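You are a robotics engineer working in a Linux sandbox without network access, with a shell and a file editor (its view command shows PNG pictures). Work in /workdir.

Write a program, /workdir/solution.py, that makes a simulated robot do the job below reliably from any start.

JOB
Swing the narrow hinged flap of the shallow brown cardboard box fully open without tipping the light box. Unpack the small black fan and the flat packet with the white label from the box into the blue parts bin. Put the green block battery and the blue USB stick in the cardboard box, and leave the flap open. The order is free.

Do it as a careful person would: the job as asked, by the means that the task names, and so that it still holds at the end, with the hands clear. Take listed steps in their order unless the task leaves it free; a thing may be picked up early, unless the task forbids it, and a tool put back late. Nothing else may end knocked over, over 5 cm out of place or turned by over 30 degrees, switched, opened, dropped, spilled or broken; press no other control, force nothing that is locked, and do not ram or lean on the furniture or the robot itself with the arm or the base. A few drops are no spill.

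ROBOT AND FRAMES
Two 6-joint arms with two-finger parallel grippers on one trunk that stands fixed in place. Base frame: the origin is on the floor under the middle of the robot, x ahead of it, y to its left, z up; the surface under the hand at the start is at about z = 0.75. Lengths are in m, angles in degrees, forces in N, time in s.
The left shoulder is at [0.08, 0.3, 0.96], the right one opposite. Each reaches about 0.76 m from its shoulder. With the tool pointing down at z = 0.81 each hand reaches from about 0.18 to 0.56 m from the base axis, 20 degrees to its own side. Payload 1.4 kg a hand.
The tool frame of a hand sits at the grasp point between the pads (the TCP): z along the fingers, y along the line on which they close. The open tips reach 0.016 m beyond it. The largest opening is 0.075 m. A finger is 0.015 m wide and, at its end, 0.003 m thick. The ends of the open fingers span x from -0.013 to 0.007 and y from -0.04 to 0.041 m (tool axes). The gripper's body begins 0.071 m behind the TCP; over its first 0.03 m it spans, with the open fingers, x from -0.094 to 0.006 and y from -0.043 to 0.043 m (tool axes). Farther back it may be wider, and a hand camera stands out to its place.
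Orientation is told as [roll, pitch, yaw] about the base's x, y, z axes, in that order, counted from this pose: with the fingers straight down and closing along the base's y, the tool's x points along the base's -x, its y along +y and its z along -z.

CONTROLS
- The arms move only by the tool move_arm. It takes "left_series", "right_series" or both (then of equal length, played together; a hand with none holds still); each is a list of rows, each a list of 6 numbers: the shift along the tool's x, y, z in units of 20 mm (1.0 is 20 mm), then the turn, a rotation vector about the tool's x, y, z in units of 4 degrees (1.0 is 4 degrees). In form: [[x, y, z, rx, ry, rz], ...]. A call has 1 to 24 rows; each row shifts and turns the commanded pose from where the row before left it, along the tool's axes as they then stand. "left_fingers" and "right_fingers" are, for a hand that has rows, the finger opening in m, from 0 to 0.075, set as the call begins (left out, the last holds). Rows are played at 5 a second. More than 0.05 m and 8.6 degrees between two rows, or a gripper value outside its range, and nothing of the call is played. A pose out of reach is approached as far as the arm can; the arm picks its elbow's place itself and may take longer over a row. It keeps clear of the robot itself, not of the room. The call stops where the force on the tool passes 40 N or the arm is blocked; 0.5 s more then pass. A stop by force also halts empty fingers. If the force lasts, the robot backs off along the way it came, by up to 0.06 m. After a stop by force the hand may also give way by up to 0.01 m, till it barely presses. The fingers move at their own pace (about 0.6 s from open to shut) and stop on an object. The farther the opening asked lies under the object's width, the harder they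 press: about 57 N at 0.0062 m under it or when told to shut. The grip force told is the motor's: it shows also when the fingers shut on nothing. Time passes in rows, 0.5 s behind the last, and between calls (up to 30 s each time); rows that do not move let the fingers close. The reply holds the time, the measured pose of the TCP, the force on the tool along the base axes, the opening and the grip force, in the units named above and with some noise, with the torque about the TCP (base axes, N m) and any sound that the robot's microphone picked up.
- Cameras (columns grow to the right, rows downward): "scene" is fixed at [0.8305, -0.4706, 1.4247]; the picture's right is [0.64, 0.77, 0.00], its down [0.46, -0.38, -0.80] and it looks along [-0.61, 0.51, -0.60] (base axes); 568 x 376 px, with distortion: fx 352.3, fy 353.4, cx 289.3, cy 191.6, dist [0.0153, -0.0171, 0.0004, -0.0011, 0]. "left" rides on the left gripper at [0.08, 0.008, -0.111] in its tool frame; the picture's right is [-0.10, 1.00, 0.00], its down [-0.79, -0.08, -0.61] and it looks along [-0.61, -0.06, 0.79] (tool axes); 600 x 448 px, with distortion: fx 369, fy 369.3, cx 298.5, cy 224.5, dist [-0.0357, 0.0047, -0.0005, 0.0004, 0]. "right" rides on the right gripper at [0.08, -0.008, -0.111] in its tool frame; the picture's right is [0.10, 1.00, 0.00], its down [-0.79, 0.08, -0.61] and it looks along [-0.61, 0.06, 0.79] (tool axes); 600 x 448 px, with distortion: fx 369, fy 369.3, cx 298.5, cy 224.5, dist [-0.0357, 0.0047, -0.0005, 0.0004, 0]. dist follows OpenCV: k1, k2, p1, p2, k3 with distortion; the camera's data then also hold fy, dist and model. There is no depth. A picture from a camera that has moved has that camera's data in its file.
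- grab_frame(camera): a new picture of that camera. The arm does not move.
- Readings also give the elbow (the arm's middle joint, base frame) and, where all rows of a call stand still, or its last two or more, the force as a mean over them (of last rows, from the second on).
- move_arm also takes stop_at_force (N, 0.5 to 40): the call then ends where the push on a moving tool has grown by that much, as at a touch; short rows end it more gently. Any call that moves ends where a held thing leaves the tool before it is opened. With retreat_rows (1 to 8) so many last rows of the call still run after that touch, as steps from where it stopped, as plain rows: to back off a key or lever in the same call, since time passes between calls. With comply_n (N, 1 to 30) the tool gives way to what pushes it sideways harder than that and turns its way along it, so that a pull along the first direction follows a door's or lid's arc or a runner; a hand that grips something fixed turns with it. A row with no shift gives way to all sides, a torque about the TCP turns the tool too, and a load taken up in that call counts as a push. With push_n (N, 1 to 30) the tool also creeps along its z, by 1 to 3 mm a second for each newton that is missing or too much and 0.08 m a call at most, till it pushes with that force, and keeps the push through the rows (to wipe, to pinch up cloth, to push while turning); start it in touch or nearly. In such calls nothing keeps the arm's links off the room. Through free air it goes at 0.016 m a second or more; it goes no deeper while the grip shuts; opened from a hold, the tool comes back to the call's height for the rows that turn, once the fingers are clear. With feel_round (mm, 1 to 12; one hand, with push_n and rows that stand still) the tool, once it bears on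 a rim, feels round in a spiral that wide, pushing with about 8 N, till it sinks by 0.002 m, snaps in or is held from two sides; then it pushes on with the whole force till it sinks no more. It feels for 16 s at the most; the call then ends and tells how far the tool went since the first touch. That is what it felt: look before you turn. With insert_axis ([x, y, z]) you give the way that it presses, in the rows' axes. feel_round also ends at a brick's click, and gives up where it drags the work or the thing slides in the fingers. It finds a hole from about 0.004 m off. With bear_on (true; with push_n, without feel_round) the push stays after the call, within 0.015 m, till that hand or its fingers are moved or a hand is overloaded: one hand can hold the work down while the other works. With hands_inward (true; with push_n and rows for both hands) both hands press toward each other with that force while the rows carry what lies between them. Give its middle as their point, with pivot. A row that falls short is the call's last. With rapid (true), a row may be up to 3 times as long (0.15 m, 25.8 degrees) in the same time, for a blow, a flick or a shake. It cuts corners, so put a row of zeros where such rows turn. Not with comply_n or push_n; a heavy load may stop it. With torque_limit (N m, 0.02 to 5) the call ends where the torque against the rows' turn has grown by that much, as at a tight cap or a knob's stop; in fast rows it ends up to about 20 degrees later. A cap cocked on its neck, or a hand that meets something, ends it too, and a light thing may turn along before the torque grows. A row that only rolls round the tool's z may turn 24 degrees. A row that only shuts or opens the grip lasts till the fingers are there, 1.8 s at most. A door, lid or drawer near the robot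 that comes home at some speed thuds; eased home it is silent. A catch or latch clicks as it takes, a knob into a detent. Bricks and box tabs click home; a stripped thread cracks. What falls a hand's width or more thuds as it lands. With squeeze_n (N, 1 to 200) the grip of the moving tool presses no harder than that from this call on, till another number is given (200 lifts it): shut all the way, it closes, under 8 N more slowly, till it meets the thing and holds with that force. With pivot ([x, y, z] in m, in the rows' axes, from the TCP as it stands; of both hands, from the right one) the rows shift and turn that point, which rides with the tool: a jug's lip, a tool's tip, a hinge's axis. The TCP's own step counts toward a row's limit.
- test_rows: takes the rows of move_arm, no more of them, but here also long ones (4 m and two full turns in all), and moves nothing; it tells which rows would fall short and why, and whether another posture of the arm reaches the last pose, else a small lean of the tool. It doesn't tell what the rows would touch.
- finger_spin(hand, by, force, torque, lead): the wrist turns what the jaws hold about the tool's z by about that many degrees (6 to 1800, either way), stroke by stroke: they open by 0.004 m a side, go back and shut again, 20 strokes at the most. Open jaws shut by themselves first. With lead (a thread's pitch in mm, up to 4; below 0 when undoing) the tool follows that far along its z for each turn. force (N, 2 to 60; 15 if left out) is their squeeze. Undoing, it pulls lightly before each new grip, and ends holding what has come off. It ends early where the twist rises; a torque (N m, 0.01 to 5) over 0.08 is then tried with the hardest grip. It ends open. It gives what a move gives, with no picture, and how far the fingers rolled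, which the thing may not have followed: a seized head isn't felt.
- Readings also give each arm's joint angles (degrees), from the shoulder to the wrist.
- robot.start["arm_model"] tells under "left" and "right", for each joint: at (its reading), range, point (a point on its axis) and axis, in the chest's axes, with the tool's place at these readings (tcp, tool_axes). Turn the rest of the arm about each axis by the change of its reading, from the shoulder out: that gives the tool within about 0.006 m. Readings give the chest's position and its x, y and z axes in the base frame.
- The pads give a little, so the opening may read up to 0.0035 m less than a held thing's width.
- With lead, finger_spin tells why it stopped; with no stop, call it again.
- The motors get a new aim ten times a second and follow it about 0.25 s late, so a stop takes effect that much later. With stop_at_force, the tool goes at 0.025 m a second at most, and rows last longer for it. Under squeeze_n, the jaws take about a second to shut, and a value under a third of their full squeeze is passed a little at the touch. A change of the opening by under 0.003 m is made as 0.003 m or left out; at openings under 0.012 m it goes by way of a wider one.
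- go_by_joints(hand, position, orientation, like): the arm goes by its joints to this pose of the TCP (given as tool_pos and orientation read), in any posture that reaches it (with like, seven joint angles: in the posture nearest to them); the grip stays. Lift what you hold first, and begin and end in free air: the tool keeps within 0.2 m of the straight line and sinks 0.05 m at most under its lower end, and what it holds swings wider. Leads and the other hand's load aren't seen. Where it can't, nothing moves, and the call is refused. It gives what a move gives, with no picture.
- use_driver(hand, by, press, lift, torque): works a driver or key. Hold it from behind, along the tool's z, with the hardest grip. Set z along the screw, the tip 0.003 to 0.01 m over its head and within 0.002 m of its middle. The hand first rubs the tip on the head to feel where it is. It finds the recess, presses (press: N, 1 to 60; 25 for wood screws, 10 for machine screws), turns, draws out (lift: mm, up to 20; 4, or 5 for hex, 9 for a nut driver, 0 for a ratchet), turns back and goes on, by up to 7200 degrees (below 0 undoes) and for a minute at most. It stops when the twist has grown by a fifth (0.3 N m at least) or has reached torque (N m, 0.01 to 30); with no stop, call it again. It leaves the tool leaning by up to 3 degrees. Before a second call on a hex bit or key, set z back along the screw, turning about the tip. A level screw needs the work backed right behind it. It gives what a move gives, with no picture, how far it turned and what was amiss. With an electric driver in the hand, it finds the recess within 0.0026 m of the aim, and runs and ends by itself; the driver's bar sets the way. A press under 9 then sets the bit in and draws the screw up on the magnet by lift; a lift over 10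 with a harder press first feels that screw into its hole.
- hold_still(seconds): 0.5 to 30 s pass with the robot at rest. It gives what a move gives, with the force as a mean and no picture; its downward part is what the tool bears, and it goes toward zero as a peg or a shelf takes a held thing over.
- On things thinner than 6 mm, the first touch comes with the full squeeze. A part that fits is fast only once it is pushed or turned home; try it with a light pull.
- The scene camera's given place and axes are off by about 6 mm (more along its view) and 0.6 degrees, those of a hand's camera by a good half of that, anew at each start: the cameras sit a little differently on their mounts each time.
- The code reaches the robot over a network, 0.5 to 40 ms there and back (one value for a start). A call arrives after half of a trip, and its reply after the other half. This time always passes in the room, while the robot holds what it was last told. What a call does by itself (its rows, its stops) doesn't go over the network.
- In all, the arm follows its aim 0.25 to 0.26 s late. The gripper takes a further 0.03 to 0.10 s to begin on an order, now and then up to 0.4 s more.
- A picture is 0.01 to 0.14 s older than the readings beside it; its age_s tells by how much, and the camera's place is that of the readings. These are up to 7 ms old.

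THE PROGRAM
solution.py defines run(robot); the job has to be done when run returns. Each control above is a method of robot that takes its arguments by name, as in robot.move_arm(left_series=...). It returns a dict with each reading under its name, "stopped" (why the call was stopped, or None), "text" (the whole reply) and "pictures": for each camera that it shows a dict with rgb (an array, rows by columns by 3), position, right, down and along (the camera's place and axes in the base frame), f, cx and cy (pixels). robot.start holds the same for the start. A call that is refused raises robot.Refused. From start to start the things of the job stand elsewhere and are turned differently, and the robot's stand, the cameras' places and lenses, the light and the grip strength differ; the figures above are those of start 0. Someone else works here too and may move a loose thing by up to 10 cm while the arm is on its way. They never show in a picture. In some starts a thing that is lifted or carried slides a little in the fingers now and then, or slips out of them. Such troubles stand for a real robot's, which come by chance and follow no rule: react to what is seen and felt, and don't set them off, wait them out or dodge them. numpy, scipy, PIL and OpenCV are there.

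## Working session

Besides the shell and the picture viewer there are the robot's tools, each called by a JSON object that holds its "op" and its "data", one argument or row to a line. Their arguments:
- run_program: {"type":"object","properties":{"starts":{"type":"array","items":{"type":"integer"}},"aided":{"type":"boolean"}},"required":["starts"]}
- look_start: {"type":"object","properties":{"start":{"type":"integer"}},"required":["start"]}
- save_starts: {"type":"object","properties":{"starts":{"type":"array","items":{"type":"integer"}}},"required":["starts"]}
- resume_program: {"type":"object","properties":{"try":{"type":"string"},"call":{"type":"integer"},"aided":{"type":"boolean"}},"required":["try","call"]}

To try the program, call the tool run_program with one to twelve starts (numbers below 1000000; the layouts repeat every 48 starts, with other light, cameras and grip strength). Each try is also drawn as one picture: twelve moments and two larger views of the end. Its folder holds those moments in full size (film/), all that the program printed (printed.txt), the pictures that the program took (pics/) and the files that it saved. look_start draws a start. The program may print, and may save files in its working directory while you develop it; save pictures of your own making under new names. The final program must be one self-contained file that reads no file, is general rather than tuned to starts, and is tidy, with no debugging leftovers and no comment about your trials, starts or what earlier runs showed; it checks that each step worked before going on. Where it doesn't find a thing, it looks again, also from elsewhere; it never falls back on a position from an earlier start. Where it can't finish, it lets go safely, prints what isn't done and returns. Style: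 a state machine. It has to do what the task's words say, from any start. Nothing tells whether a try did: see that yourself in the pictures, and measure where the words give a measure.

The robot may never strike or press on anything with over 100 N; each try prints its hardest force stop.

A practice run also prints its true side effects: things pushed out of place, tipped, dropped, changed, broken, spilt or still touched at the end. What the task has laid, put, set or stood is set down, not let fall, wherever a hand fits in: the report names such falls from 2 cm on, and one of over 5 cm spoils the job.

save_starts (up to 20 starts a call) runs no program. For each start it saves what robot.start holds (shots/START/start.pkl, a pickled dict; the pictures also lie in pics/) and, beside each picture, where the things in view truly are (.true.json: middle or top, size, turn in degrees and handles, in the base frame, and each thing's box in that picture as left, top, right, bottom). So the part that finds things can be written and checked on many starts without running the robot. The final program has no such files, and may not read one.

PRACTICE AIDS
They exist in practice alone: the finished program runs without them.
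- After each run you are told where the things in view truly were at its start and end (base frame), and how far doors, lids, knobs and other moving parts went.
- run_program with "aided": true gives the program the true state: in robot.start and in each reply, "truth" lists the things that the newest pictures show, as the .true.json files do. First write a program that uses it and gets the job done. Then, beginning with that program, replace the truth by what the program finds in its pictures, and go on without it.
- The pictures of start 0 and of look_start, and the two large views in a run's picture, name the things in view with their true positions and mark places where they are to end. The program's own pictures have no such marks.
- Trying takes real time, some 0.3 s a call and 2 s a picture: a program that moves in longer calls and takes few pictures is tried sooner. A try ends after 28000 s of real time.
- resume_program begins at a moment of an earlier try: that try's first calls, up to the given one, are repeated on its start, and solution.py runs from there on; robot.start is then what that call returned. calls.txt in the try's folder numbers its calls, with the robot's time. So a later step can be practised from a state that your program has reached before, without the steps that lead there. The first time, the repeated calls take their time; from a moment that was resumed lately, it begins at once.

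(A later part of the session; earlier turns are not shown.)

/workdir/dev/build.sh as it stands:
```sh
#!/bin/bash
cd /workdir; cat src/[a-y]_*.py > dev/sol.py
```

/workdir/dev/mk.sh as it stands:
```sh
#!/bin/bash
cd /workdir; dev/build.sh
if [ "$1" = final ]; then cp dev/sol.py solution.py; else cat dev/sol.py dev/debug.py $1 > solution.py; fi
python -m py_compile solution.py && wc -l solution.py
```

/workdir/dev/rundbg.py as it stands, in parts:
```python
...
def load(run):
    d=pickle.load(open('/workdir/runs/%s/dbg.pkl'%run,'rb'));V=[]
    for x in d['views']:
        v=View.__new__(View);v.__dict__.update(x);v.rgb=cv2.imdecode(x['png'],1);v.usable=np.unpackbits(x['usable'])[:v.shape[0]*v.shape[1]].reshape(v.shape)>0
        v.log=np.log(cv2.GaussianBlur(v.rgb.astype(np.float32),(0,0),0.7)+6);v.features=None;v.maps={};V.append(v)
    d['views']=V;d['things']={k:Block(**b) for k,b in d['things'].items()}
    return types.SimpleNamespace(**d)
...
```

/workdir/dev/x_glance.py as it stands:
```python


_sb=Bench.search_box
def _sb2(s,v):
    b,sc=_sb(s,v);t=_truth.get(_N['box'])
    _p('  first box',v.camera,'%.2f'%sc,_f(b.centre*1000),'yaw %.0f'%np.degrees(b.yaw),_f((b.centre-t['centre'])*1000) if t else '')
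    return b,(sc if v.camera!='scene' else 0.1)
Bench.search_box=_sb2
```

```bash
cd /workdir && sed -n 1,6p runs/025_start71/calls.txt | cut -c1-200; sed -n 44,52p runs/025_start71/calls.txt | cut -c1-160; grep -n "" runs/025_start71/log.txt | sed -n 1,80p | cut -c1-170 | grep -v play; cat src/c_calibration.py
```

```text
1 2.4 s move_arm
2 2.4 s grab_frame
3 14.7 s move_arm
4 18.6 s move_arm
5 18.6 s grab_frame
6 18.7 s grab_frame
44 118.8 s grab_frame
45 123.2 s move_arm
46 127.5 s move_arm
47 127.5 s grab_frame
48 154.1 s move_arm
49 154.1 s grab_frame
50 157.6 s move_arm
51 159.8 s move_arm
52 159.8 s grab_frame
1:   0/0 #0 SURVEY survey
3:   2/5 #2     view 0 scene
4:   2/8 #2   see packet [0] 0.62 [286 -459 756] yaw 133 [55 45 12] err [-4 -21 -4] 
5:   2/39 #2   first box scene 0.44 [269 -470 765] yaw -44 [-7 -17 0]
8:  19/56 #5     view 1 right
9:  19/58 #6     view 2 left
10:  19/60 #6   see packet [1] 0.25 [275 -461 756] yaw 46 [55 45 12] err [-15 -23 -4] 
11:  19/82 #6   first box right 0.32 [267 -459 765] yaw -39 [-9 -6 0]
12:  19/86 #6   see packet [2] 0.36 [301 -425 756] yaw 44 [55 45 12] err [11 13 -4] 
13:  19/103 #6   first box left 0.29 [275 -423 765] yaw -42 [-1 30 0]
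14:  19/104 #6   see bin [0] 0.84 [525 -47 812] yaw 30 [235 148 125] err [0 -11 0] 
18:  46/130 #10     view 3 scene
19:  46/131 #10   see bin [3] 0.84 [525 -47 812] yaw 30 [235 148 125] err [0 -11 0] moved [0 0]
20:  46/136 #10   see battery [3] 0.81 [288 -175 772] yaw 45 [26 18 45] err [-4 -12 -2] 
21:  46/139 #10   see stick [3] 0.26 [190 -398 758] yaw 44 [44 18 9] err [-224 -166 4] 
22:  46/139 #10 CALIBRATE survey
24:  52/144 #12     view 4 right
26:  56/149 #14     view 5 right
28:  59/154 #16     view 6 right
30:  62/159 #18     view 7 right
33:  71/172 #21     view 8 right
35:  74/178 #23     view 9 right
37:  77/183 #25     view 10 right
39:  80/190 #27     view 11 right
42:  88/201 #30     view 12 left
44:  92/207 #32     view 13 left
47: 102/218 #35     view 14 left
49: 104/223 #37     view 15 left
51: 107/227 #39     view 16 left
53: 110/232 #41     view 17 left
56: 119/244 #44     view 18 left
59: 128/255 #47     view 19 scene
60: 128/286 #47   see bin [4, 5, 6] 0.87 [524 -41 812] yaw 30 [235 148 125] err [-75 -64 0] moved [-2 5]
61: 128/291 #47   see packet [4, 5, 6] 0.89 [284 -438 760] yaw 135 [55 45 12] err [-6 0 0] 
62: 128/296 #47   see battery [4, 5, 6] 0.82 [290 -165 772] yaw 42 [26 18 45] err [-2 -2 -2] moved [1 10]
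63: 128/307 #47   see stick [4, 5, 6] 0.75 [415 -230 754] yaw 41 [44 18 9] err [1 2 0] 
64: 128/309 #47   cal left [-0.7 0.0 0.6 -1.7 -0.2 -0.7] [-0.9 2.4 0.8] mount [-2.4 2.3 -0.2]
65: 128/309 #47   cal right [-0.7 1.0 -0.4 1.2 1.3 1.7] [0.9 -2.0 1.3] mount [-1.9 5.6 6.7]
66: 128/309 #47   box [269 -452 765] -43.2 cpu 26.4
67: 128/309 #47 OPEN_FLAP flap
69: 154/334 #49     view 20 right
70: 154/337 #49   see box [20] 0.39 [266 -451 765] yaw -45 [210 155 30] err [-10 2 0] moved [-3 1]
71: 154/337 #49   see packet [20] 0.86 [283 -439 760] yaw 133 [55 45 12] err [-7 -1 0] moved [-2 -2]
72: 154/338 #49 SHIFT_BOX flap
75: 160/346 #52     view 21 right
76: 160/348 #52   see box [21] 0.25 [264 -445 765] yaw -44 [210 155 30] err [-12 8 0] moved [-2 6]
# ---------------------------------------------------------------- calibration
# The motors' readings miss the true joint angles by a constant amount. These amounts, the
# cameras' mounts and the scene camera's pose are found from points matched between pictures.

FINGERTIPS = np.array([[0.005, -0.039, TIP], [0.005, 0.039, TIP]])
LEVEL = TABLE + 0.012           # the usual height of marks on the things that lie on the bench


def seat_camera(arm, views):
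    """Correct the hand camera's place by where it sees the open fingertips."""
    place, axes = arm.mount
    lens = views[0].lens

    def expected(origin):
        seen = (FINGERTIPS - origin) @ axes @ lens.T
        return seen[:, :2] / seen[:, 2:]

    found, zoom, reach = [], 4, 24
    for pixel in expected(place):
        window = np.array([[zoom, 0, zoom * (reach - pixel[0])], [0, zoom, zoom * (reach - pixel[1])]])
        light = np.max([cv2.warpAffine(view.rgb[..., 0], window, (2 * zoom * reach,) * 2) for view in views], 0)
        labels, _ = ndimage.label(light < (np.percentile(light, 3) + np.percentile(light, 70)) / 2)
        rows, columns = np.nonzero(labels == np.bincount(labels[-1], minlength=2)[1:].argmax() + 1)
        if not len(rows) or rows.min() < zoom:
            return False
        found.append(pixel + np.array([columns[rows < rows.min() + 2 * zoom].mean(), rows.min()]) / zoom - reach)
    fit = optimize.least_squares(lambda mm: np.r_[(expected(place + mm / 1000) - found).ravel(), mm / 3], np.zeros(3))
    if np.abs(fit.fun).max() > 4:
        return False
    arm.mount = place + fit.x / 1000, axes
    return True


def bench_top(view):
    """The pixels that show the bench and what lies on it, and not the floor."""
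    wood = cv2.morphologyEx(np.uint8(woody(view) & view.usable), cv2.MORPH_OPEN, disc(4))
    mask = np.zeros(view.shape, np.uint8)
    if wood.any():
        cv2.fillConvexPoly(mask, cv2.convexHull(cv2.findNonZero(wood)), 1)
    return mask > 0


def describe(view, middle):
    """SIFT points of the picture as seen from above: places, pixels, turns and descriptors."""
    reach = 0.45 if view.angles is None else 1.5 * (view.position[2] - TABLE)
    middle = middle if view.angles is None else view.position + 0.4 * reach * view.axes[:, 2]
    shown = view.ground(combinations([0, view.shape[1]], [0, view.shape[0]]), LEVEL)
    low, high = np.clip([shown.min(0), shown.max(0)], middle - reach, middle + reach)
    grid = Grid(low, high, 0.0016 if view.angles is None else 0.0008)
    grey = grid.warp(view, cv2.cvtColor(view.rgb, cv2.COLOR_RGB2GRAY), LEVEL)
    mask = cv2.erode(grid.warp(view, (view.usable & bench_top(view)).astype(np.uint8), LEVEL), disc(4))
    sift = cv2.SIFT_create(1200, contrastThreshold=0.015, edgeThreshold=8, enable_precise_upscale=True)
    keys, marks = sift.detectAndCompute(grey, mask)
    if marks is None:
        keys, marks = [], np.zeros((0, 128), np.float32)
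    places = grid.world(np.reshape([key.pt for key in keys], (-1, 2)), LEVEL)
    return places, view.project(places), np.array([key.angle for key in keys]), np.sqrt(marks / marks.sum(1)[:, None])


def match(first, second):
    """Index pairs of the points that two pictures share."""
    (place_a, _, angle_a, mark_a), (place_b, _, angle_b, mark_b) = first.features, second.features
    if min(len(place_a), len(place_b)) < 8:
        return np.zeros((2, 0), int)
    cost = 2 - 2 * mark_a @ mark_b.T
    cost[cdist(place_a, place_b) > 0.085] = 4
    a, b = np.arange(len(place_a)), cost.argmin(1)
    best, runner_up = np.partition(cost, 1, axis=1)[:, :2].T
    good = (best < np.minimum(0.6 * runner_up, 0.25)) & (cost.argmin(0)[b] == a)
    good &= np.abs((angle_a - angle_b[b] + 180) % 360 - 180) < 25
    a, b = a[good], b[good]
    if len(a) >= 8:
        _, agree = cv2.findHomography(place_a[a, :2], place_b[b, :2], cv2.RANSAC, 0.007)
        if agree is not None and agree.sum() >= 7:
            return np.array([a, b])[:, agree[:, 0] > 0]
    return np.zeros((2, 0), int)


def track(views):
    """Points shared between the pictures: their places, and the view, point and pixel of each sighting."""
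    starts = np.cumsum([0] + [len(view.features[0]) for view in views])
    links = np.hstack([match(views[i], views[j]) + starts[[i, j], None]
                       for i, j in itertools.combinations(range(len(views)), 2)])
    graph = sparse.coo_matrix((np.ones(links.shape[1]), links), shape=(starts[-1],) * 2)
    labels = connected_components(graph, directed=False)[1]
    used = np.unique(links)
    _, first, point = np.unique(labels[used], return_index=True, return_inverse=True)
    places, pixels = (np.vstack([view.features[k] for view in views])[used] for k in (0, 1))
    return places[first], np.searchsorted(starts, used, "right") - 1, point, pixels


def bench_spots(views, avoid):
    """Spots of the bench top, each at the height at which its grain agrees best between the pictures."""
    places = np.array([view.position for view in views])
    grid = Grid(places.min(0) - 0.16, places.max(0) + 0.2, 0.0012)
    spots = grid.points(TABLE)
    grains, masks = [], []
    for view in views:
        grey = np.log(view.rgb.sum(2, dtype=np.float32) + 10)
        grains.append(np.clip(cv2.GaussianBlur(grey, (0, 0), 1.2) - cv2.GaussianBlur(grey, (0, 0), 4), -0.012, 0.012))
        bare = cv2.erode((woody(view) & view.usable).astype(np.uint8), disc(12))
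        near = norm(spots - view.position) < 1.7 * (view.position[2] - TABLE)
        masks.append((grid.warp(view, bare, TABLE) > 0) & near & ~avoid.covers(spots))
    count = np.sum(masks, 0, dtype=np.float32)
    cells = tuple(n // 60 for n in grid.size)

    def mean(image):
        return cv2.resize(image.astype(np.float32), cells, interpolation=cv2.INTER_AREA)

    heights = TABLE + np.arange(-0.021, 0.0211, 0.0015)
    agreement = []
    for height in heights:
        seen = np.array([grid.warp(view, grain, height) * mask for view, grain, mask in zip(views, grains, masks)])
        own = (seen ** 2).sum(0)
        agreement.append(mean(seen.sum(0) ** 2 - own) / (mean((count - 1) * own) + 1e-9))
    agreement = np.array(agreement)
    weight = mean(count * (count - 1))
    middle = mean(spots * (count * (count - 1))[..., None]) / (weight[..., None] + 1e-9)
    found = []
    for row, column in zip(*np.nonzero(weight > 1.0)):
        curve = agreement[:, row, column]
        k = curve.argmax()
        if 0 < k < len(curve) - 1 and curve[k] > np.median(curve) + 0.1:
            before, peak, after = curve[k - 1:k + 2]
            between = (after - before) / (2 * (2 * peak - before - after) + 1e-9)
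            found.append([*middle[row, column, :2], heights[k] + 0.0015 * between])
    return np.reshape(found, (-1, 3))


def on_packet(views, box, points):
    """The height of the packet's label, which tells the level under the box; and which points lie on it."""
    size = ITEMS["packet"][1][0]
    packet, score = find_upright(views, "white", size, TABLE + FLOOR, [], box.centre, 0.06)
    return packet.foot + size[2], packet.covers(points, -0.003) & (score > 0.6)


class Calibration:
    """Bundle adjustment of the arms' and the scene camera's errors."""

    ARM_SPREAD = np.r_[rad([1.5, 1, 1, 2, 2, 5]), [0.002] * 3, rad([0.35] * 3)]     # joints, shoulder, mount
    VIEW_SPREAD = np.r_[[0.0007] * 3, rad([0.12] * 3)]                              # play in the joints
    SCENE_SPREAD = np.r_[[0.01] * 3, rad([1.0] * 3)]

    def __init__(self, arms, views):
        self.arms = [arm for arm in arms if any(view.camera == arm.name for view in views)]
        self.views = views
        self.mounts = [arm.mount for arm in self.arms]
        self.spread = np.concatenate([self.ARM_SPREAD] * len(self.arms) + [
            self.SCENE_SPREAD if view.angles is None else self.VIEW_SPREAD for view in views])
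        self.errors = np.zeros(len(self.spread))        # in units of the spread

    def poses(self, errors):
        """Give the arms these errors, and return the cameras' poses."""
        values = errors * self.spread
        positions, axes = (np.array([view.told[k] for view in self.views]) for k in (0, 1))
        middle = FINGERTIPS.mean(0)
        for k, (arm, (place, view_axes)) in enumerate(zip(self.arms, self.mounts)):
            arm.zero, arm.shift, tilt = np.split(values[12 * k:12 * k + 12], [6, 9])
            arm.mount = middle + turn(tilt) @ (place - middle), turn(tilt) @ view_axes
            own = [i for i, view in enumerate(self.views) if view.camera == arm.name]
            positions[own], axes[own] = arm.camera(np.array([self.views[i].angles for i in own]))
        play = values[12 * len(self.arms):].reshape(-1, 6)
        return positions + play[:, :3], turn(play[:, 3:]) @ axes

    def slopes(self):
        """How the poses change with the errors."""
        positions, axes = self.poses(self.errors)
        slopes = np.diag(self.spread)[12 * len(self.arms):]
        for k in range(12 * len(self.arms)):
            moved, turned = self.poses(self.errors + 1e-3 * np.eye(len(self.errors))[k])
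            slopes[:, k] = np.c_[moved - positions, rotvec(turned @ axes.transpose(0, 2, 1))].ravel() / 1e-3
        return slopes

    def adjust(self, points, seen_by, point, pixels, level, spread, tolerances):
        """Robust Gauss-Newton steps, with the points spread about a level; returns them and each miss in pixels."""
        lenses = np.array([view.lens for view in self.views])[seen_by]
        rows = np.arange(2 * len(point)).reshape(-1, 2, 1)

        def blocks(values, index, count):
            width = values.shape[2]
            at = np.broadcast_arrays(rows, (width * index)[:, None, None] + np.arange(width))
            return sparse.csr_matrix((values.ravel(), (at[0].ravel(), at[1].ravel())), (rows.size, width * count))

        for tolerance in tolerances:
            slopes = self.slopes()
            positions, axes = self.poses(self.errors)
            rays = points[point] - positions[seen_by]
            optics = lenses @ axes[seen_by].transpose(0, 2, 1)
            seen = apply(optics, rays)
            image = seen[:, :2] / seen[:, 2:]
            miss = norm(image - pixels)
            weight = 1.2 / np.hypot(tolerance, miss)
            by_point = (optics[:, :2] - image[..., None] * optics[:, 2:]) * (weight / seen[:, 2])[:, None, None]
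            by_pose = blocks(np.dstack([-by_point, np.cross(by_point, rays[:, None])]), seen_by, len(self.views))
            residual = ((image - pixels) * weight[:, None]).ravel()
            lift = points[:, 2] - level
            pull = 1 / (spread ** 2 + (lift / tolerance) ** 2)
            own = np.tile(np.eye(3) * 100.0, (len(points), 1, 1))
            own[:, 2, 2] += pull
            np.add.at(own, point, by_point.transpose(0, 2, 1) @ by_point)
            inverse = sparse.bsr_matrix((np.linalg.inv(own), np.arange(len(points)), np.arange(len(points) + 1)))
            by_point = blocks(by_point, point, len(points))
            coupling = by_pose.T @ by_point
            point_slope = by_point.T @ residual + np.outer(pull * lift, UP).ravel()
            normal = slopes.T @ (by_pose.T @ by_pose - coupling @ inverse @ coupling.T).toarray() @ slopes
            slope = slopes.T @ (by_pose.T @ residual - coupling @ (inverse @ point_slope)) + self.errors
            step = -np.linalg.solve(normal + np.eye(len(normal)), slope)
            self.errors = self.errors + step
            points = points - (inverse @ (point_slope + coupling.T @ (slopes @ step))).reshape(-1, 3)
        for view, position, view_axes in zip(self.views, *self.poses(self.errors)):
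            view.position, view.axes = position, view_axes
        return points, miss

    def run(self, box):
        """Calibrate, and tell whether the result can be trusted."""
        for view in self.views:
            view.features = describe(view, box.centre)
        points, *sightings = track(self.views)
        if len(points) < 30:
            return False
        # Held near the bench at first, no point can explain a false match away by its depth.
        points, miss = self.adjust(points, *sightings, LEVEL, 0.02, np.r_[np.geomspace(20, 0.8, 10), 0.8])
        hands = [k for k, view in enumerate(self.views) if view.angles is not None]
        spots = bench_spots([self.views[k] for k in hands], box.grown(0.035))
        if len(spots) < 3:
            return False
        more = [(k, len(points) + n, self.views[k].project(spot)) for n, spot in enumerate(spots) for k in hands
                if lookup(self.views[k].usable, self.views[k].project([spot]))[0] > 0.5]
        sightings = [np.concatenate([old[miss < 2], new]) for old, new in zip(sightings, zip(*more))]
        label, on_label = on_packet([self.views[k] for k in hands], box, points)
        level = np.r_[np.full(len(points), label), np.full(len(spots), TABLE)]
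        spread = np.r_[np.where(on_label, 0.003, np.inf), np.full(len(spots), 0.001)]
        _, miss = self.adjust(np.vstack([points, spots]), *sightings, level, spread, [4, 2.7, 1.8, 1.2, 0.8, 0.8, 0.8])
        agreeing = np.bincount(sightings[0][miss < 1.5], minlength=len(self.views))
        return np.abs(self.errors[:12 * len(self.arms)]).max() < 6 and all(
            sum(count >= 20 for count, view in zip(agreeing, self.views) if view.camera == arm.name) >= 4
            for arm in self.arms)
```

```bash
cd /workdir && export OMP_NUM_THREADS=1 && python - <<'E'
import pickle,sys
sys.path.insert(0,'dev')
d=pickle.load(open('runs/025_start71/dbg.pkl','rb'))
s=d['start']
import numpy as np, json
def plain(x):
    if isinstance(x,dict): return {k:plain(v) for k,v in x.items()}
    if isinstance(x,(list,tuple,np.ndarray)): return [plain(v) for v in x]
    if isinstance(x,np.generic): return x.item()
    return x
keep={k:plain(s[k]) for k in ('arm_model','chest position')}
open('dev/x_resume.py','w').write('''

_KEEP=%r
_run0=run
class _R2:
    def __init__(s,r):
        s.r=r;s.Refused=r.Refused
        st=dict(r.hold_still(seconds=0.5));pics={}
        for c in('left','right'): pics.update(r.grab_frame(camera=c)['pictures'])
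        st['pictures']=pics;st.update(_KEEP);s.start=st
    def __getattr__(s,k): return getattr(s.r,k)
def run(robot): _run0(_R2(robot))
'''%keep)
E
dev/mk.sh dev/x_resume.py
```

```text
2026 solution.py
```

{"op": "resume_program", "data": {
  "try": "025_start71",
  "call": 47,
  "aided": true
}}

```text
start 71: the program ran to its end; ended at 695 s after 220 calls; force stops 0; side effects: screw packet was let fall 2 cm into its place; picture: runs/026_start71/film.png
truly, at the start (base frame, m): mailer flap middle [0.246, -0.504, 0.784], turned to 190.0 degrees (shut 190.0, open 0.0); spare case fan middle [0.24, -0.476, 0.766], turned -133.0 degrees; blue parts bin middle [0.525, -0.036, 0.812], turned -59.0 degrees; screw packet middle [0.29, -0.438, 0.76], turned -45.0 degrees; block battery middle [0.292, -0.163, 0.774], turned 42.0 degrees; open mailer box top [0.276, -0.453, 0.754], turned -135.0 degrees; usb stick middle [0.414, -0.232, 0.754], turned -139.0 degrees; usb plug middle [0.185, -0.585, 0.754], turned 160.0 degrees; open desktop computer middle [0.041, -0.605, 0.919], turned 154.0 degrees; open mailer box middle [0.276, -0.453, 0.765], turned -133.0 degrees; usb lead middle [0.348, -0.543, 0.768]; memory module middle [-0.01, -0.602, 1.001], turned 154.0 degrees; grey network lead middle [0.333, -0.611, 0.755]; grey network lead middle [0.342, -0.635, 0.756]; grey network lead middle [0.336, -0.669, 0.757]; hard drive middle [-0.062, -0.515, 1.009], turned 154.0 degrees
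truly, at the end (base frame, m): mailer flap middle [0.214, -0.548, 0.771], turned to 1.5 degrees (shut 190.0, open 0.0); spare case fan middle [0.544, -0.009, 0.766], turned 121.0 degrees; blue parts bin middle [0.599, 0.023, 0.812], turned -59.0 degrees; screw packet middle [0.589, 0.025, 0.76], turned 122.0 degrees; block battery middle [0.246, -0.451, 0.778], turned -129.0 degrees; open mailer box top [0.262, -0.461, 0.754], turned -129.0 degrees; usb stick middle [0.293, -0.492, 0.758], turned -127.0 degrees; open mailer box middle [0.262, -0.461, 0.765], turned -127.0 degrees; usb lead middle [0.311, -0.579, 0.762]; grey network lead middle [0.333, -0.611, 0.755]; usb plug middle [0.146, -0.581, 0.757], turned 129.0 degrees; open desktop computer middle [0.041, -0.605, 0.919], turned 154.0 degrees; grey network lead middle [0.342, -0.635, 0.756]; far usb plug middle [0.476, -0.502, 0.754], turned 31.0 degrees; memory module middle [0.474, -0.361, 0.752], turned -43.0 degrees; grey network lead middle [0.336, -0.669, 0.757]
truly, parts that move: mailer flap turns from 190 (shut) to 0 (open) degrees: 190 at the start, 0.6 to 190 on the way, 1.5 at the end; dock erase button slides from 0 (shut) to 2 (open) mm: -0 at the start, -0 to -0 on the way, -0 at the end; dock test button slides from 0 (shut) to 2 (open) mm: -0 at the start, -0 to -0 on the way, -0 at the end; dock clone button slides from 0 (shut) to 2 (open) mm: -0 at the start, -0 to -0 on the way, -0 at the end; top desk pedestal drawer slides from 0 (shut) to 455 (open) mm: 0 at the start, 0 to 0 on the way, 0 at the end
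done
```

View /workdir/runs/026_start71/film.png

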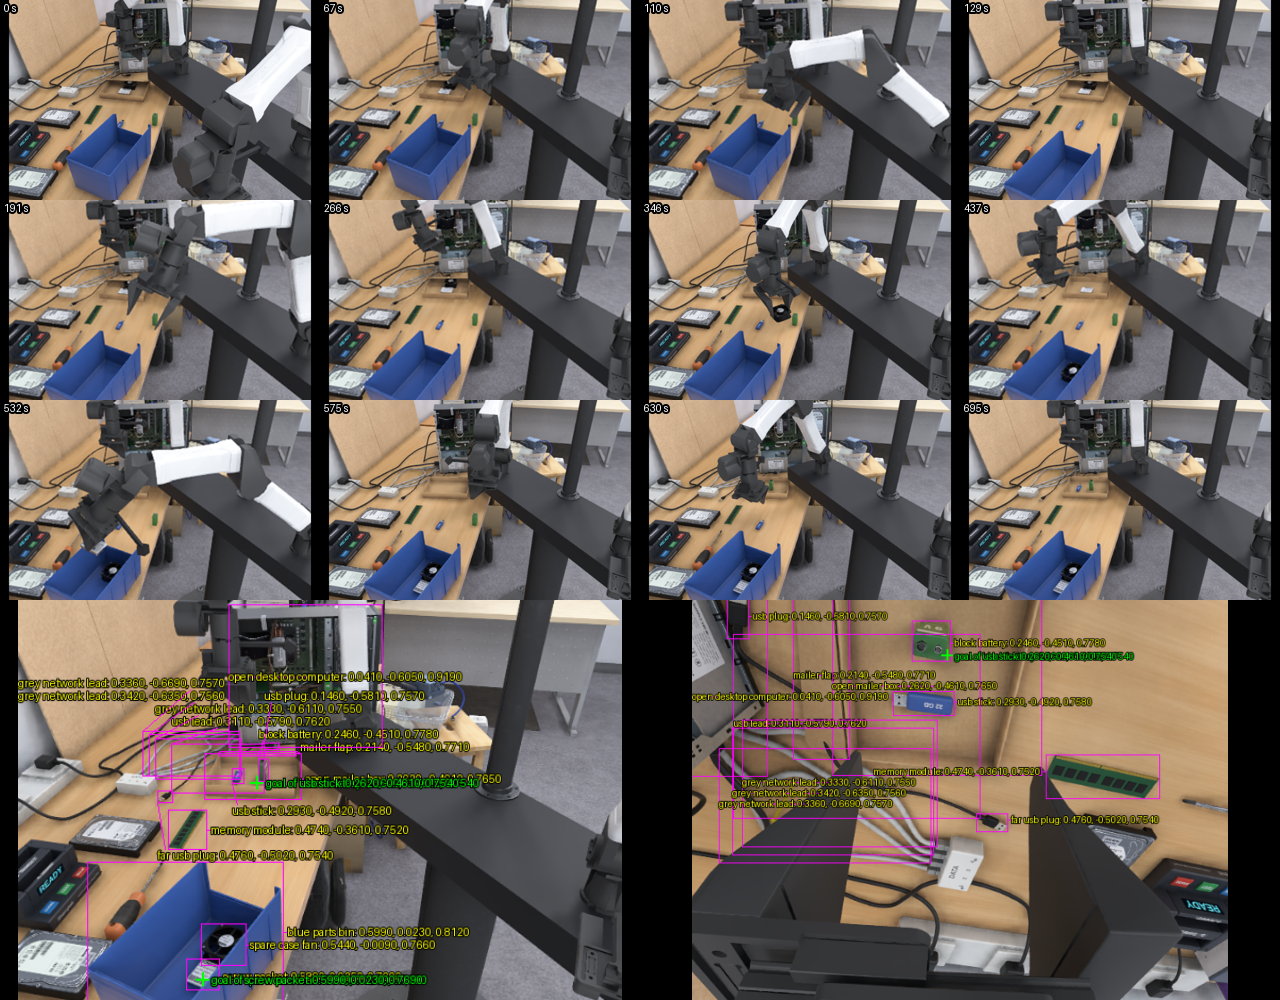

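```bash
cd /workdir && grep -v "    view\|    play" runs/026_start71/log.txt | cut -c1-150 | sed -n 12,140p
```

```text
 220/243 #39   cal left [-0.6 -0.0 -0.0 -1.3 -0.5 -0.4] [-0.9 3.4 -0.7] mount [-2.9 1.8 -0.1]
 220/243 #39   cal right [-0.9 0.7 -0.8 1.7 1.0 1.8] [0.8 -3.2 -0.7] mount [-2.4 5.3 6.0]
 220/243 #39   box [269 -455 765] -43.2 cpu 23.2
 220/243 #39 OPEN_FLAP flap
 239/263 #41   see box [18] 0.53 [267 -455 765] yaw -43 [210 155 30] err [-9 -2 0] moved [-2 0]
 239/263 #41   see packet [18] 0.93 [283 -441 760] yaw 135 [55 45 12] err [-7 -3 0] moved [-1 0]
 239/263 #41 SHIFT_BOX flap
 246/272 #44   see box [19] 0.25 [264 -449 765] yaw -44 [210 155 30] err [-12 4 0] moved [-3 6]
 264/297 #52 OPEN_FLAP flap
 266/302 #54   see box [20] 0.48 [253 -465 765] yaw -37 [210 155 30] err [-9 -4 0] moved [-2 -2]
 266/302 #54   see packet [20] 0.92 [267 -449 760] yaw 140 [55 45 12] err [-8 -5 0] moved [-2 -2]
 275/315 #58   see box [21, 22] 0.36 [256 -466 765] yaw -37 [210 155 30] err [-6 -5 0] moved [3 -1]
 293/345 #65 CHECK_FLAP flap
 297/351 #67   see box [23] 0.30 [257 -466 765] yaw -37 [210 155 30] err [-5 -5 0] moved [4 -1]
 305/362 #70   fits dir  81 11111111  12898     156               7
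 305/362 #70   fits dir  45 2 2431855154 111111211331211 11 2 1 565
 305/363 #70   see fan [23, 24] 0.65 [221 -492 766] yaw 142 [60 60 25] err [-9 -4 0] moved [0 0]
 305/363 #70   see packet [23, 24] 0.89 [268 -448 760] yaw 139 [55 45 12] err [-7 -3 0] moved [0 0]
 305/363 #70   flap 203
 305/363 #70 APPROACH fan
 305/363 #70 PLAN fan
 305/369 #70   plan right -> None cost 1.0 lean 0 roll -94 open 75 cpu 5.2
 320/386 #74   see battery [25] 0.81 [285 -168 772] yaw 45 [26 18 45] err [-7 -5 -2] moved [-5 -2]
 320/387 #74   see bin [25] 0.56 [598 19 812] yaw 29 [235 148 125] err [-1 -4 0] moved [-2 1]
 320/387 #74   see box [25] 0.22 [257 -465 765] yaw -36 [210 155 30] err [-5 -4 0] moved [0 1]
 320/388 #74   see packet [25] 0.59 [270 -447 760] yaw 140 [55 45 12] err [-5 -2 0] moved [2 1]
 320/388 #74   see stick [25] 0.65 [413 -231 754] yaw 41 [44 18 9] err [-1 1 0] moved [-3 0]
 320/392 #75   see fan [26] 0.79 [225 -491 766] yaw 55 [60 60 25] err [-5 -3 0] moved [4 2]
 327/401 #77   see fan [27] 0.77 [225 -491 766] yaw 142 [60 60 25] err [-5 -3 0] moved [0 -0]
 327/402 #77 PICK fan
 338/417 #81 CARRY fan
 346/432 #84   see battery [28] 0.23 [377 -124 772] yaw -179 [26 18 45] err [85 39 -2] moved [87 42]
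 346/433 #84   stay battery [28] -0.00 [290 -166 772] yaw -13 [26 18 45] err [-2 -3 -2] moved [-0 -0]
 346/433 #84   see bin [28] 0.56 [598 19 812] yaw 29 [235 148 125] err [-1 -4 0] moved [-2 1]
 346/434 #84   see box [28] 0.13 [328 -453 765] yaw -50 [210 155 30] err [66 8 0] moved [71 13]
 346/435 #84   stay box [28] 0.07 [255 -466 765] yaw -36 [210 155 30] err [-7 -5 0] moved [-2 0]
 346/435 #84   see packet [28] 0.15 [358 -473 760] yaw 143 [55 45 12] err [83 -29 0] moved [90 -25]
 346/435 #84   stay packet [28] -0.00 [268 -448 760] yaw -8 [55 45 12] err [-7 -4 0] moved [-0 -0]
 346/436 #84   see stick [28] 0.64 [414 -231 754] yaw 41 [44 18 9] err [0 1 0] moved [-1 1]
 346/442 #85   release cost 7.5 [400 -100 762]
 346/442 #85 PLACE fan
 364/461 #93   see fan [30] 0.88 [400 -100 762] yaw 0 [60 60 25] err [-2 -5 0] moved [0 0]
 364/461 #93 APPROACH fan
 364/461 #93 PLAN fan
 364/466 #93   plan right -> bin cost 2.6 lean 20 roll 29 open 75 cpu 4.1
 374/477 #96   see battery [31] 0.22 [364 -116 772] yaw 158 [26 18 45] err [72 47 -2] moved [74 50]
 374/478 #96   stay battery [31] -0.00 [290 -166 772] yaw -13 [26 18 45] err [-2 -3 -2] moved [-0 -0]
 374/478 #96   see bin [31] 0.54 [593 17 812] yaw 30 [235 148 125] err [-6 -6 0] moved [-7 -1]
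 374/479 #96   see box [31] 0.13 [327 -454 765] yaw -50 [210 155 30] err [65 7 0] moved [70 12]
 374/480 #96   stay box [31] 0.06 [254 -465 765] yaw -38 [210 155 30] err [-8 -4 0] moved [-3 1]
 374/480 #96   see packet [31] 0.20 [362 -474 760] yaw 147 [55 45 12] err [87 -30 0] moved [94 -26]
 374/480 #96   stay packet [31] -0.00 [268 -448 760] yaw -8 [55 45 12] err [-7 -4 0] moved [-0 -0]
 374/481 #96   see stick [31] 0.43 [415 -231 754] yaw 46 [44 18 9] err [1 1 0] moved [-1 0]
 374/486 #97   see fan [32] 0.90 [402 -98 762] yaw 0 [60 60 25] err [0 -3 0] moved [2 2]
 382/493 #99   see fan [33] 0.90 [402 -99 762] yaw 0 [60 60 25] err [-0 -4 0] moved [-0 -1]
 382/494 #99 PICK fan
 393/505 #103 CARRY fan
 398/517 #105   see battery [34] 0.81 [285 -168 772] yaw 45 [26 18 45] err [-7 -5 -2] moved [-5 -2]
 398/518 #105   see bin [34] 0.31 [598 26 812] yaw 150 [235 148 125] err [-1 3 0] moved [-2 8]
 398/518 #105   see box [34] 0.05 [238 -356 765] yaw -0 [210 155 30] err [-24 105 0] moved [-19 110]
 398/519 #105   stay box [34] 0.00 [257 -466 765] yaw -79 [210 155 30] err [-5 -5 0] moved [0 0]
 398/519 #105   see packet [34] 0.15 [185 -373 756] yaw 50 [55 45 12] err [-90 71 -4] moved [-83 75]
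 398/519 #105   stay packet [34] -0.00 [268 -448 760] yaw -8 [55 45 12] err [-7 -4 0] moved [-0 -0]
 398/519 #105   see stick [34] 0.15 [377 -123 754] yaw 50 [44 18 9] err [-37 109 0] moved [-38 108]
 398/520 #105   stay stick [34] -0.00 [415 -232 754] yaw -11 [44 18 9] err [1 0 0] moved [-0 -0]
 398/524 #106   see bin [35, 34] 0.33 [600 18 812] yaw 149 [235 148 125] err [1 -5 0] moved [0 0]
 398/524 #106   release cost 2.3 [548 -12 766]
 398/524 #106 PLACE fan
 415/543 #114   see bin [36, 37] 0.54 [612 26 812] yaw 30 [235 148 125] err [13 3 0] moved [12 8]
 415/544 #114   see fan [36] 0.05 [554 -7 766] yaw 37 [60 60 25] err [10 2 0] moved [7 5]
 415/544 #114 FIND fan fan
 422/553 #116   see fan [38] 0.82 [543 -14 766] yaw 31 [60 60 25] err [-1 -5 0] moved [-5 -1]
 422/553 #116 APPROACH fan
 422/553 #116 APPROACH packet
 422/553 #116 PLAN packet
 422/561 #116   plan right -> None cost 2.4 lean 0 roll 85 open 75 cpu 7.7
 442/581 #120   see battery [39] 0.81 [285 -168 772] yaw 47 [26 18 45] err [-7 -5 -2] moved [-5 -2]
 442/581 #120   see bin [39] 0.56 [598 19 812] yaw 29 [235 148 125] err [-1 -4 0] moved [-2 1]
 442/582 #120   see box [39] 0.21 [257 -466 765] yaw -35 [210 155 30] err [-5 -5 0] moved [0 0]
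 442/583 #120   see fan [39] 0.30 [540 -14 766] yaw 132 [60 60 25] err [-4 -5 0] moved [-3 0]
 442/583 #120   see stick [39] 0.65 [412 -232 754] yaw 41 [44 18 9] err [-2 0 0] moved [-3 -0]
 442/588 #121   see packet [40] 0.97 [269 -449 760] yaw 140 [55 45 12] err [-6 -5 0] moved [1 -1]
 450/595 #123   see packet [41] 0.95 [271 -448 760] yaw 142 [55 45 12] err [-4 -4 0] moved [1 1]
 450/596 #123 PICK packet
 460/608 #127 CARRY packet
 470/621 #130   see battery [42] 0.23 [378 -129 772] yaw -179 [26 18 45] err [86 34 -2] moved [88 37]
 470/621 #130   stay battery [42] -0.00 [290 -166 772] yaw -13 [26 18 45] err [-2 -3 -2] moved [-0 -0]
 470/622 #130   see bin [42] 0.56 [598 19 812] yaw 29 [235 148 125] err [-1 -4 0] moved [-2 1]
 470/622 #130   see box [42] 0.13 [328 -453 765] yaw -50 [210 155 30] err [66 8 0] moved [71 13]
 470/623 #130   stay box [42] 0.07 [256 -465 765] yaw -36 [210 155 30] err [-6 -4 0] moved [-1 1]
 470/624 #130   see fan [42] 0.28 [539 -14 766] yaw 131 [60 60 25] err [-5 -5 0] moved [-4 0]
 470/624 #130   see stick [42] 0.62 [414 -230 754] yaw 41 [44 18 9] err [0 2 0] moved [-1 1]
 470/630 #131   release cost 7.7 [380 -120 756]
 470/630 #131 PLACE packet
 485/647 #138   see packet [44] 0.97 [381 -118 756] yaw 0 [55 45 12] err [-2 -3 0] moved [1 2]
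 485/647 #138 APPROACH packet
 485/647 #138 PLAN packet
 485/656 #138   plan left -> bin cost 6.2 lean 30 roll -53 open 71 cpu 9.1
 505/676 #142   see battery [45] 0.22 [288 -169 772] yaw 71 [26 18 45] err [-4 -6 -2] moved [-2 -3]
 505/677 #142   see bin [45] 0.56 [597 19 812] yaw 30 [235 148 125] err [-2 -4 0] moved [-3 1]
 505/678 #142   see box [45] 0.13 [327 -454 765] yaw -50 [210 155 30] err [65 7 0] moved [70 12]
 505/678 #142   stay box [45] 0.06 [255 -464 765] yaw -39 [210 155 30] err [-7 -3 0] moved [-2 2]
 505/679 #142   see fan [45] 0.30 [540 -14 766] yaw 132 [60 60 25] err [-4 -5 0] moved [-3 0]
 505/679 #142   see stick [45] 0.66 [413 -231 754] yaw 41 [44 18 9] err [-1 1 0] moved [-3 0]
 505/683 #143   see packet [46] 0.97 [384 -119 756] yaw 0 [55 45 12] err [1 -4 0] moved [3 -1]
 512/687 #145   see packet [47] 0.97 [386 -118 756] yaw 0 [55 45 12] err [3 -3 0] moved [2 1]
 512/688 #145 PICK packet
 523/697 #149 CARRY packet
 532/711 #151   see battery [48] 0.13 [213 -163 772] yaw 85 [26 18 45] err [-79 -0 -2] moved [-77 3]
 532/712 #151   stay battery [48] -0.00 [290 -166 772] yaw -13 [26 18 45] err [-2 -3 -2] moved [-0 -0]
 532/712 #151   see bin [48] 0.12 [600 18 812] yaw 150 [235 148 125] err [1 -5 0] moved [0 0]
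 532/713 #151   see box [48] 0.00 [257 -466 765] yaw -60 [210 155 30] err [-5 -5 0] moved [0 0]
 532/714 #151   see fan [48] 0.03 [489 5 766] yaw 30 [60 60 25] err [-55 14 0] moved [-54 19]
 532/715 #151   stay fan [48] -0.00 [543 -14 766] yaw -7 [60 60 25] err [-1 -5 0] moved [0 0]
 532/715 #151   see stick [48] -0.00 [415 -232 754] yaw -11 [44 18 9] err [1 0 0] moved [-0 -0]
 532/720 #152   see bin [49, 48] 0.15 [598 -39 812] yaw 93 [235 148 125] err [-1 -62 0] moved [-2 -57]
 532/721 #152   stay bin [49, 48] 0.14 [600 20 812] yaw 29 [235 148 125] err [1 -3 0] moved [0 2]
 532/721 #152   release cost 3.7 [600 18 760]
 532/721 #152 PLACE packet
 552/736 #160   see bin [50, 51] 0.16 [601 18 812] yaw 27 [235 148 125] err [2 -5 0] moved [1 0]
 552/737 #160   see packet [50] -0.00 [600 18 760] yaw -8 [55 45 12] err [11 -7 0] moved [-0 -0]
 552/737 #160 FIND packet packet
 556/741 #162   see packet [52] 0.84 [592 19 760] yaw 122 [55 45 12] err [3 -6 0] moved [-8 1]
 556/741 #162 APPROACH packet
 556/741 #162 APPROACH battery
 556/741 #162 PLAN battery
 556/743 #162   plan right -> box cost 1.5 lean 0 roll -94 open 52 cpu 1.6
 575/757 #168   see bin [53] 0.56 [598 19 812] yaw 29 [235 148 125] err [-1 -4 0] moved [-2 1]
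 575/758 #168   see box [53] 0.14 [328 -453 765] yaw -50 [210 155 30] err [66 8 0] moved [71 13]
```

```bash
cd /workdir
cp -r src src_bak_1820 && dev/mk.sh dev/x_glance.py
```

```text
2022 solution.py
```

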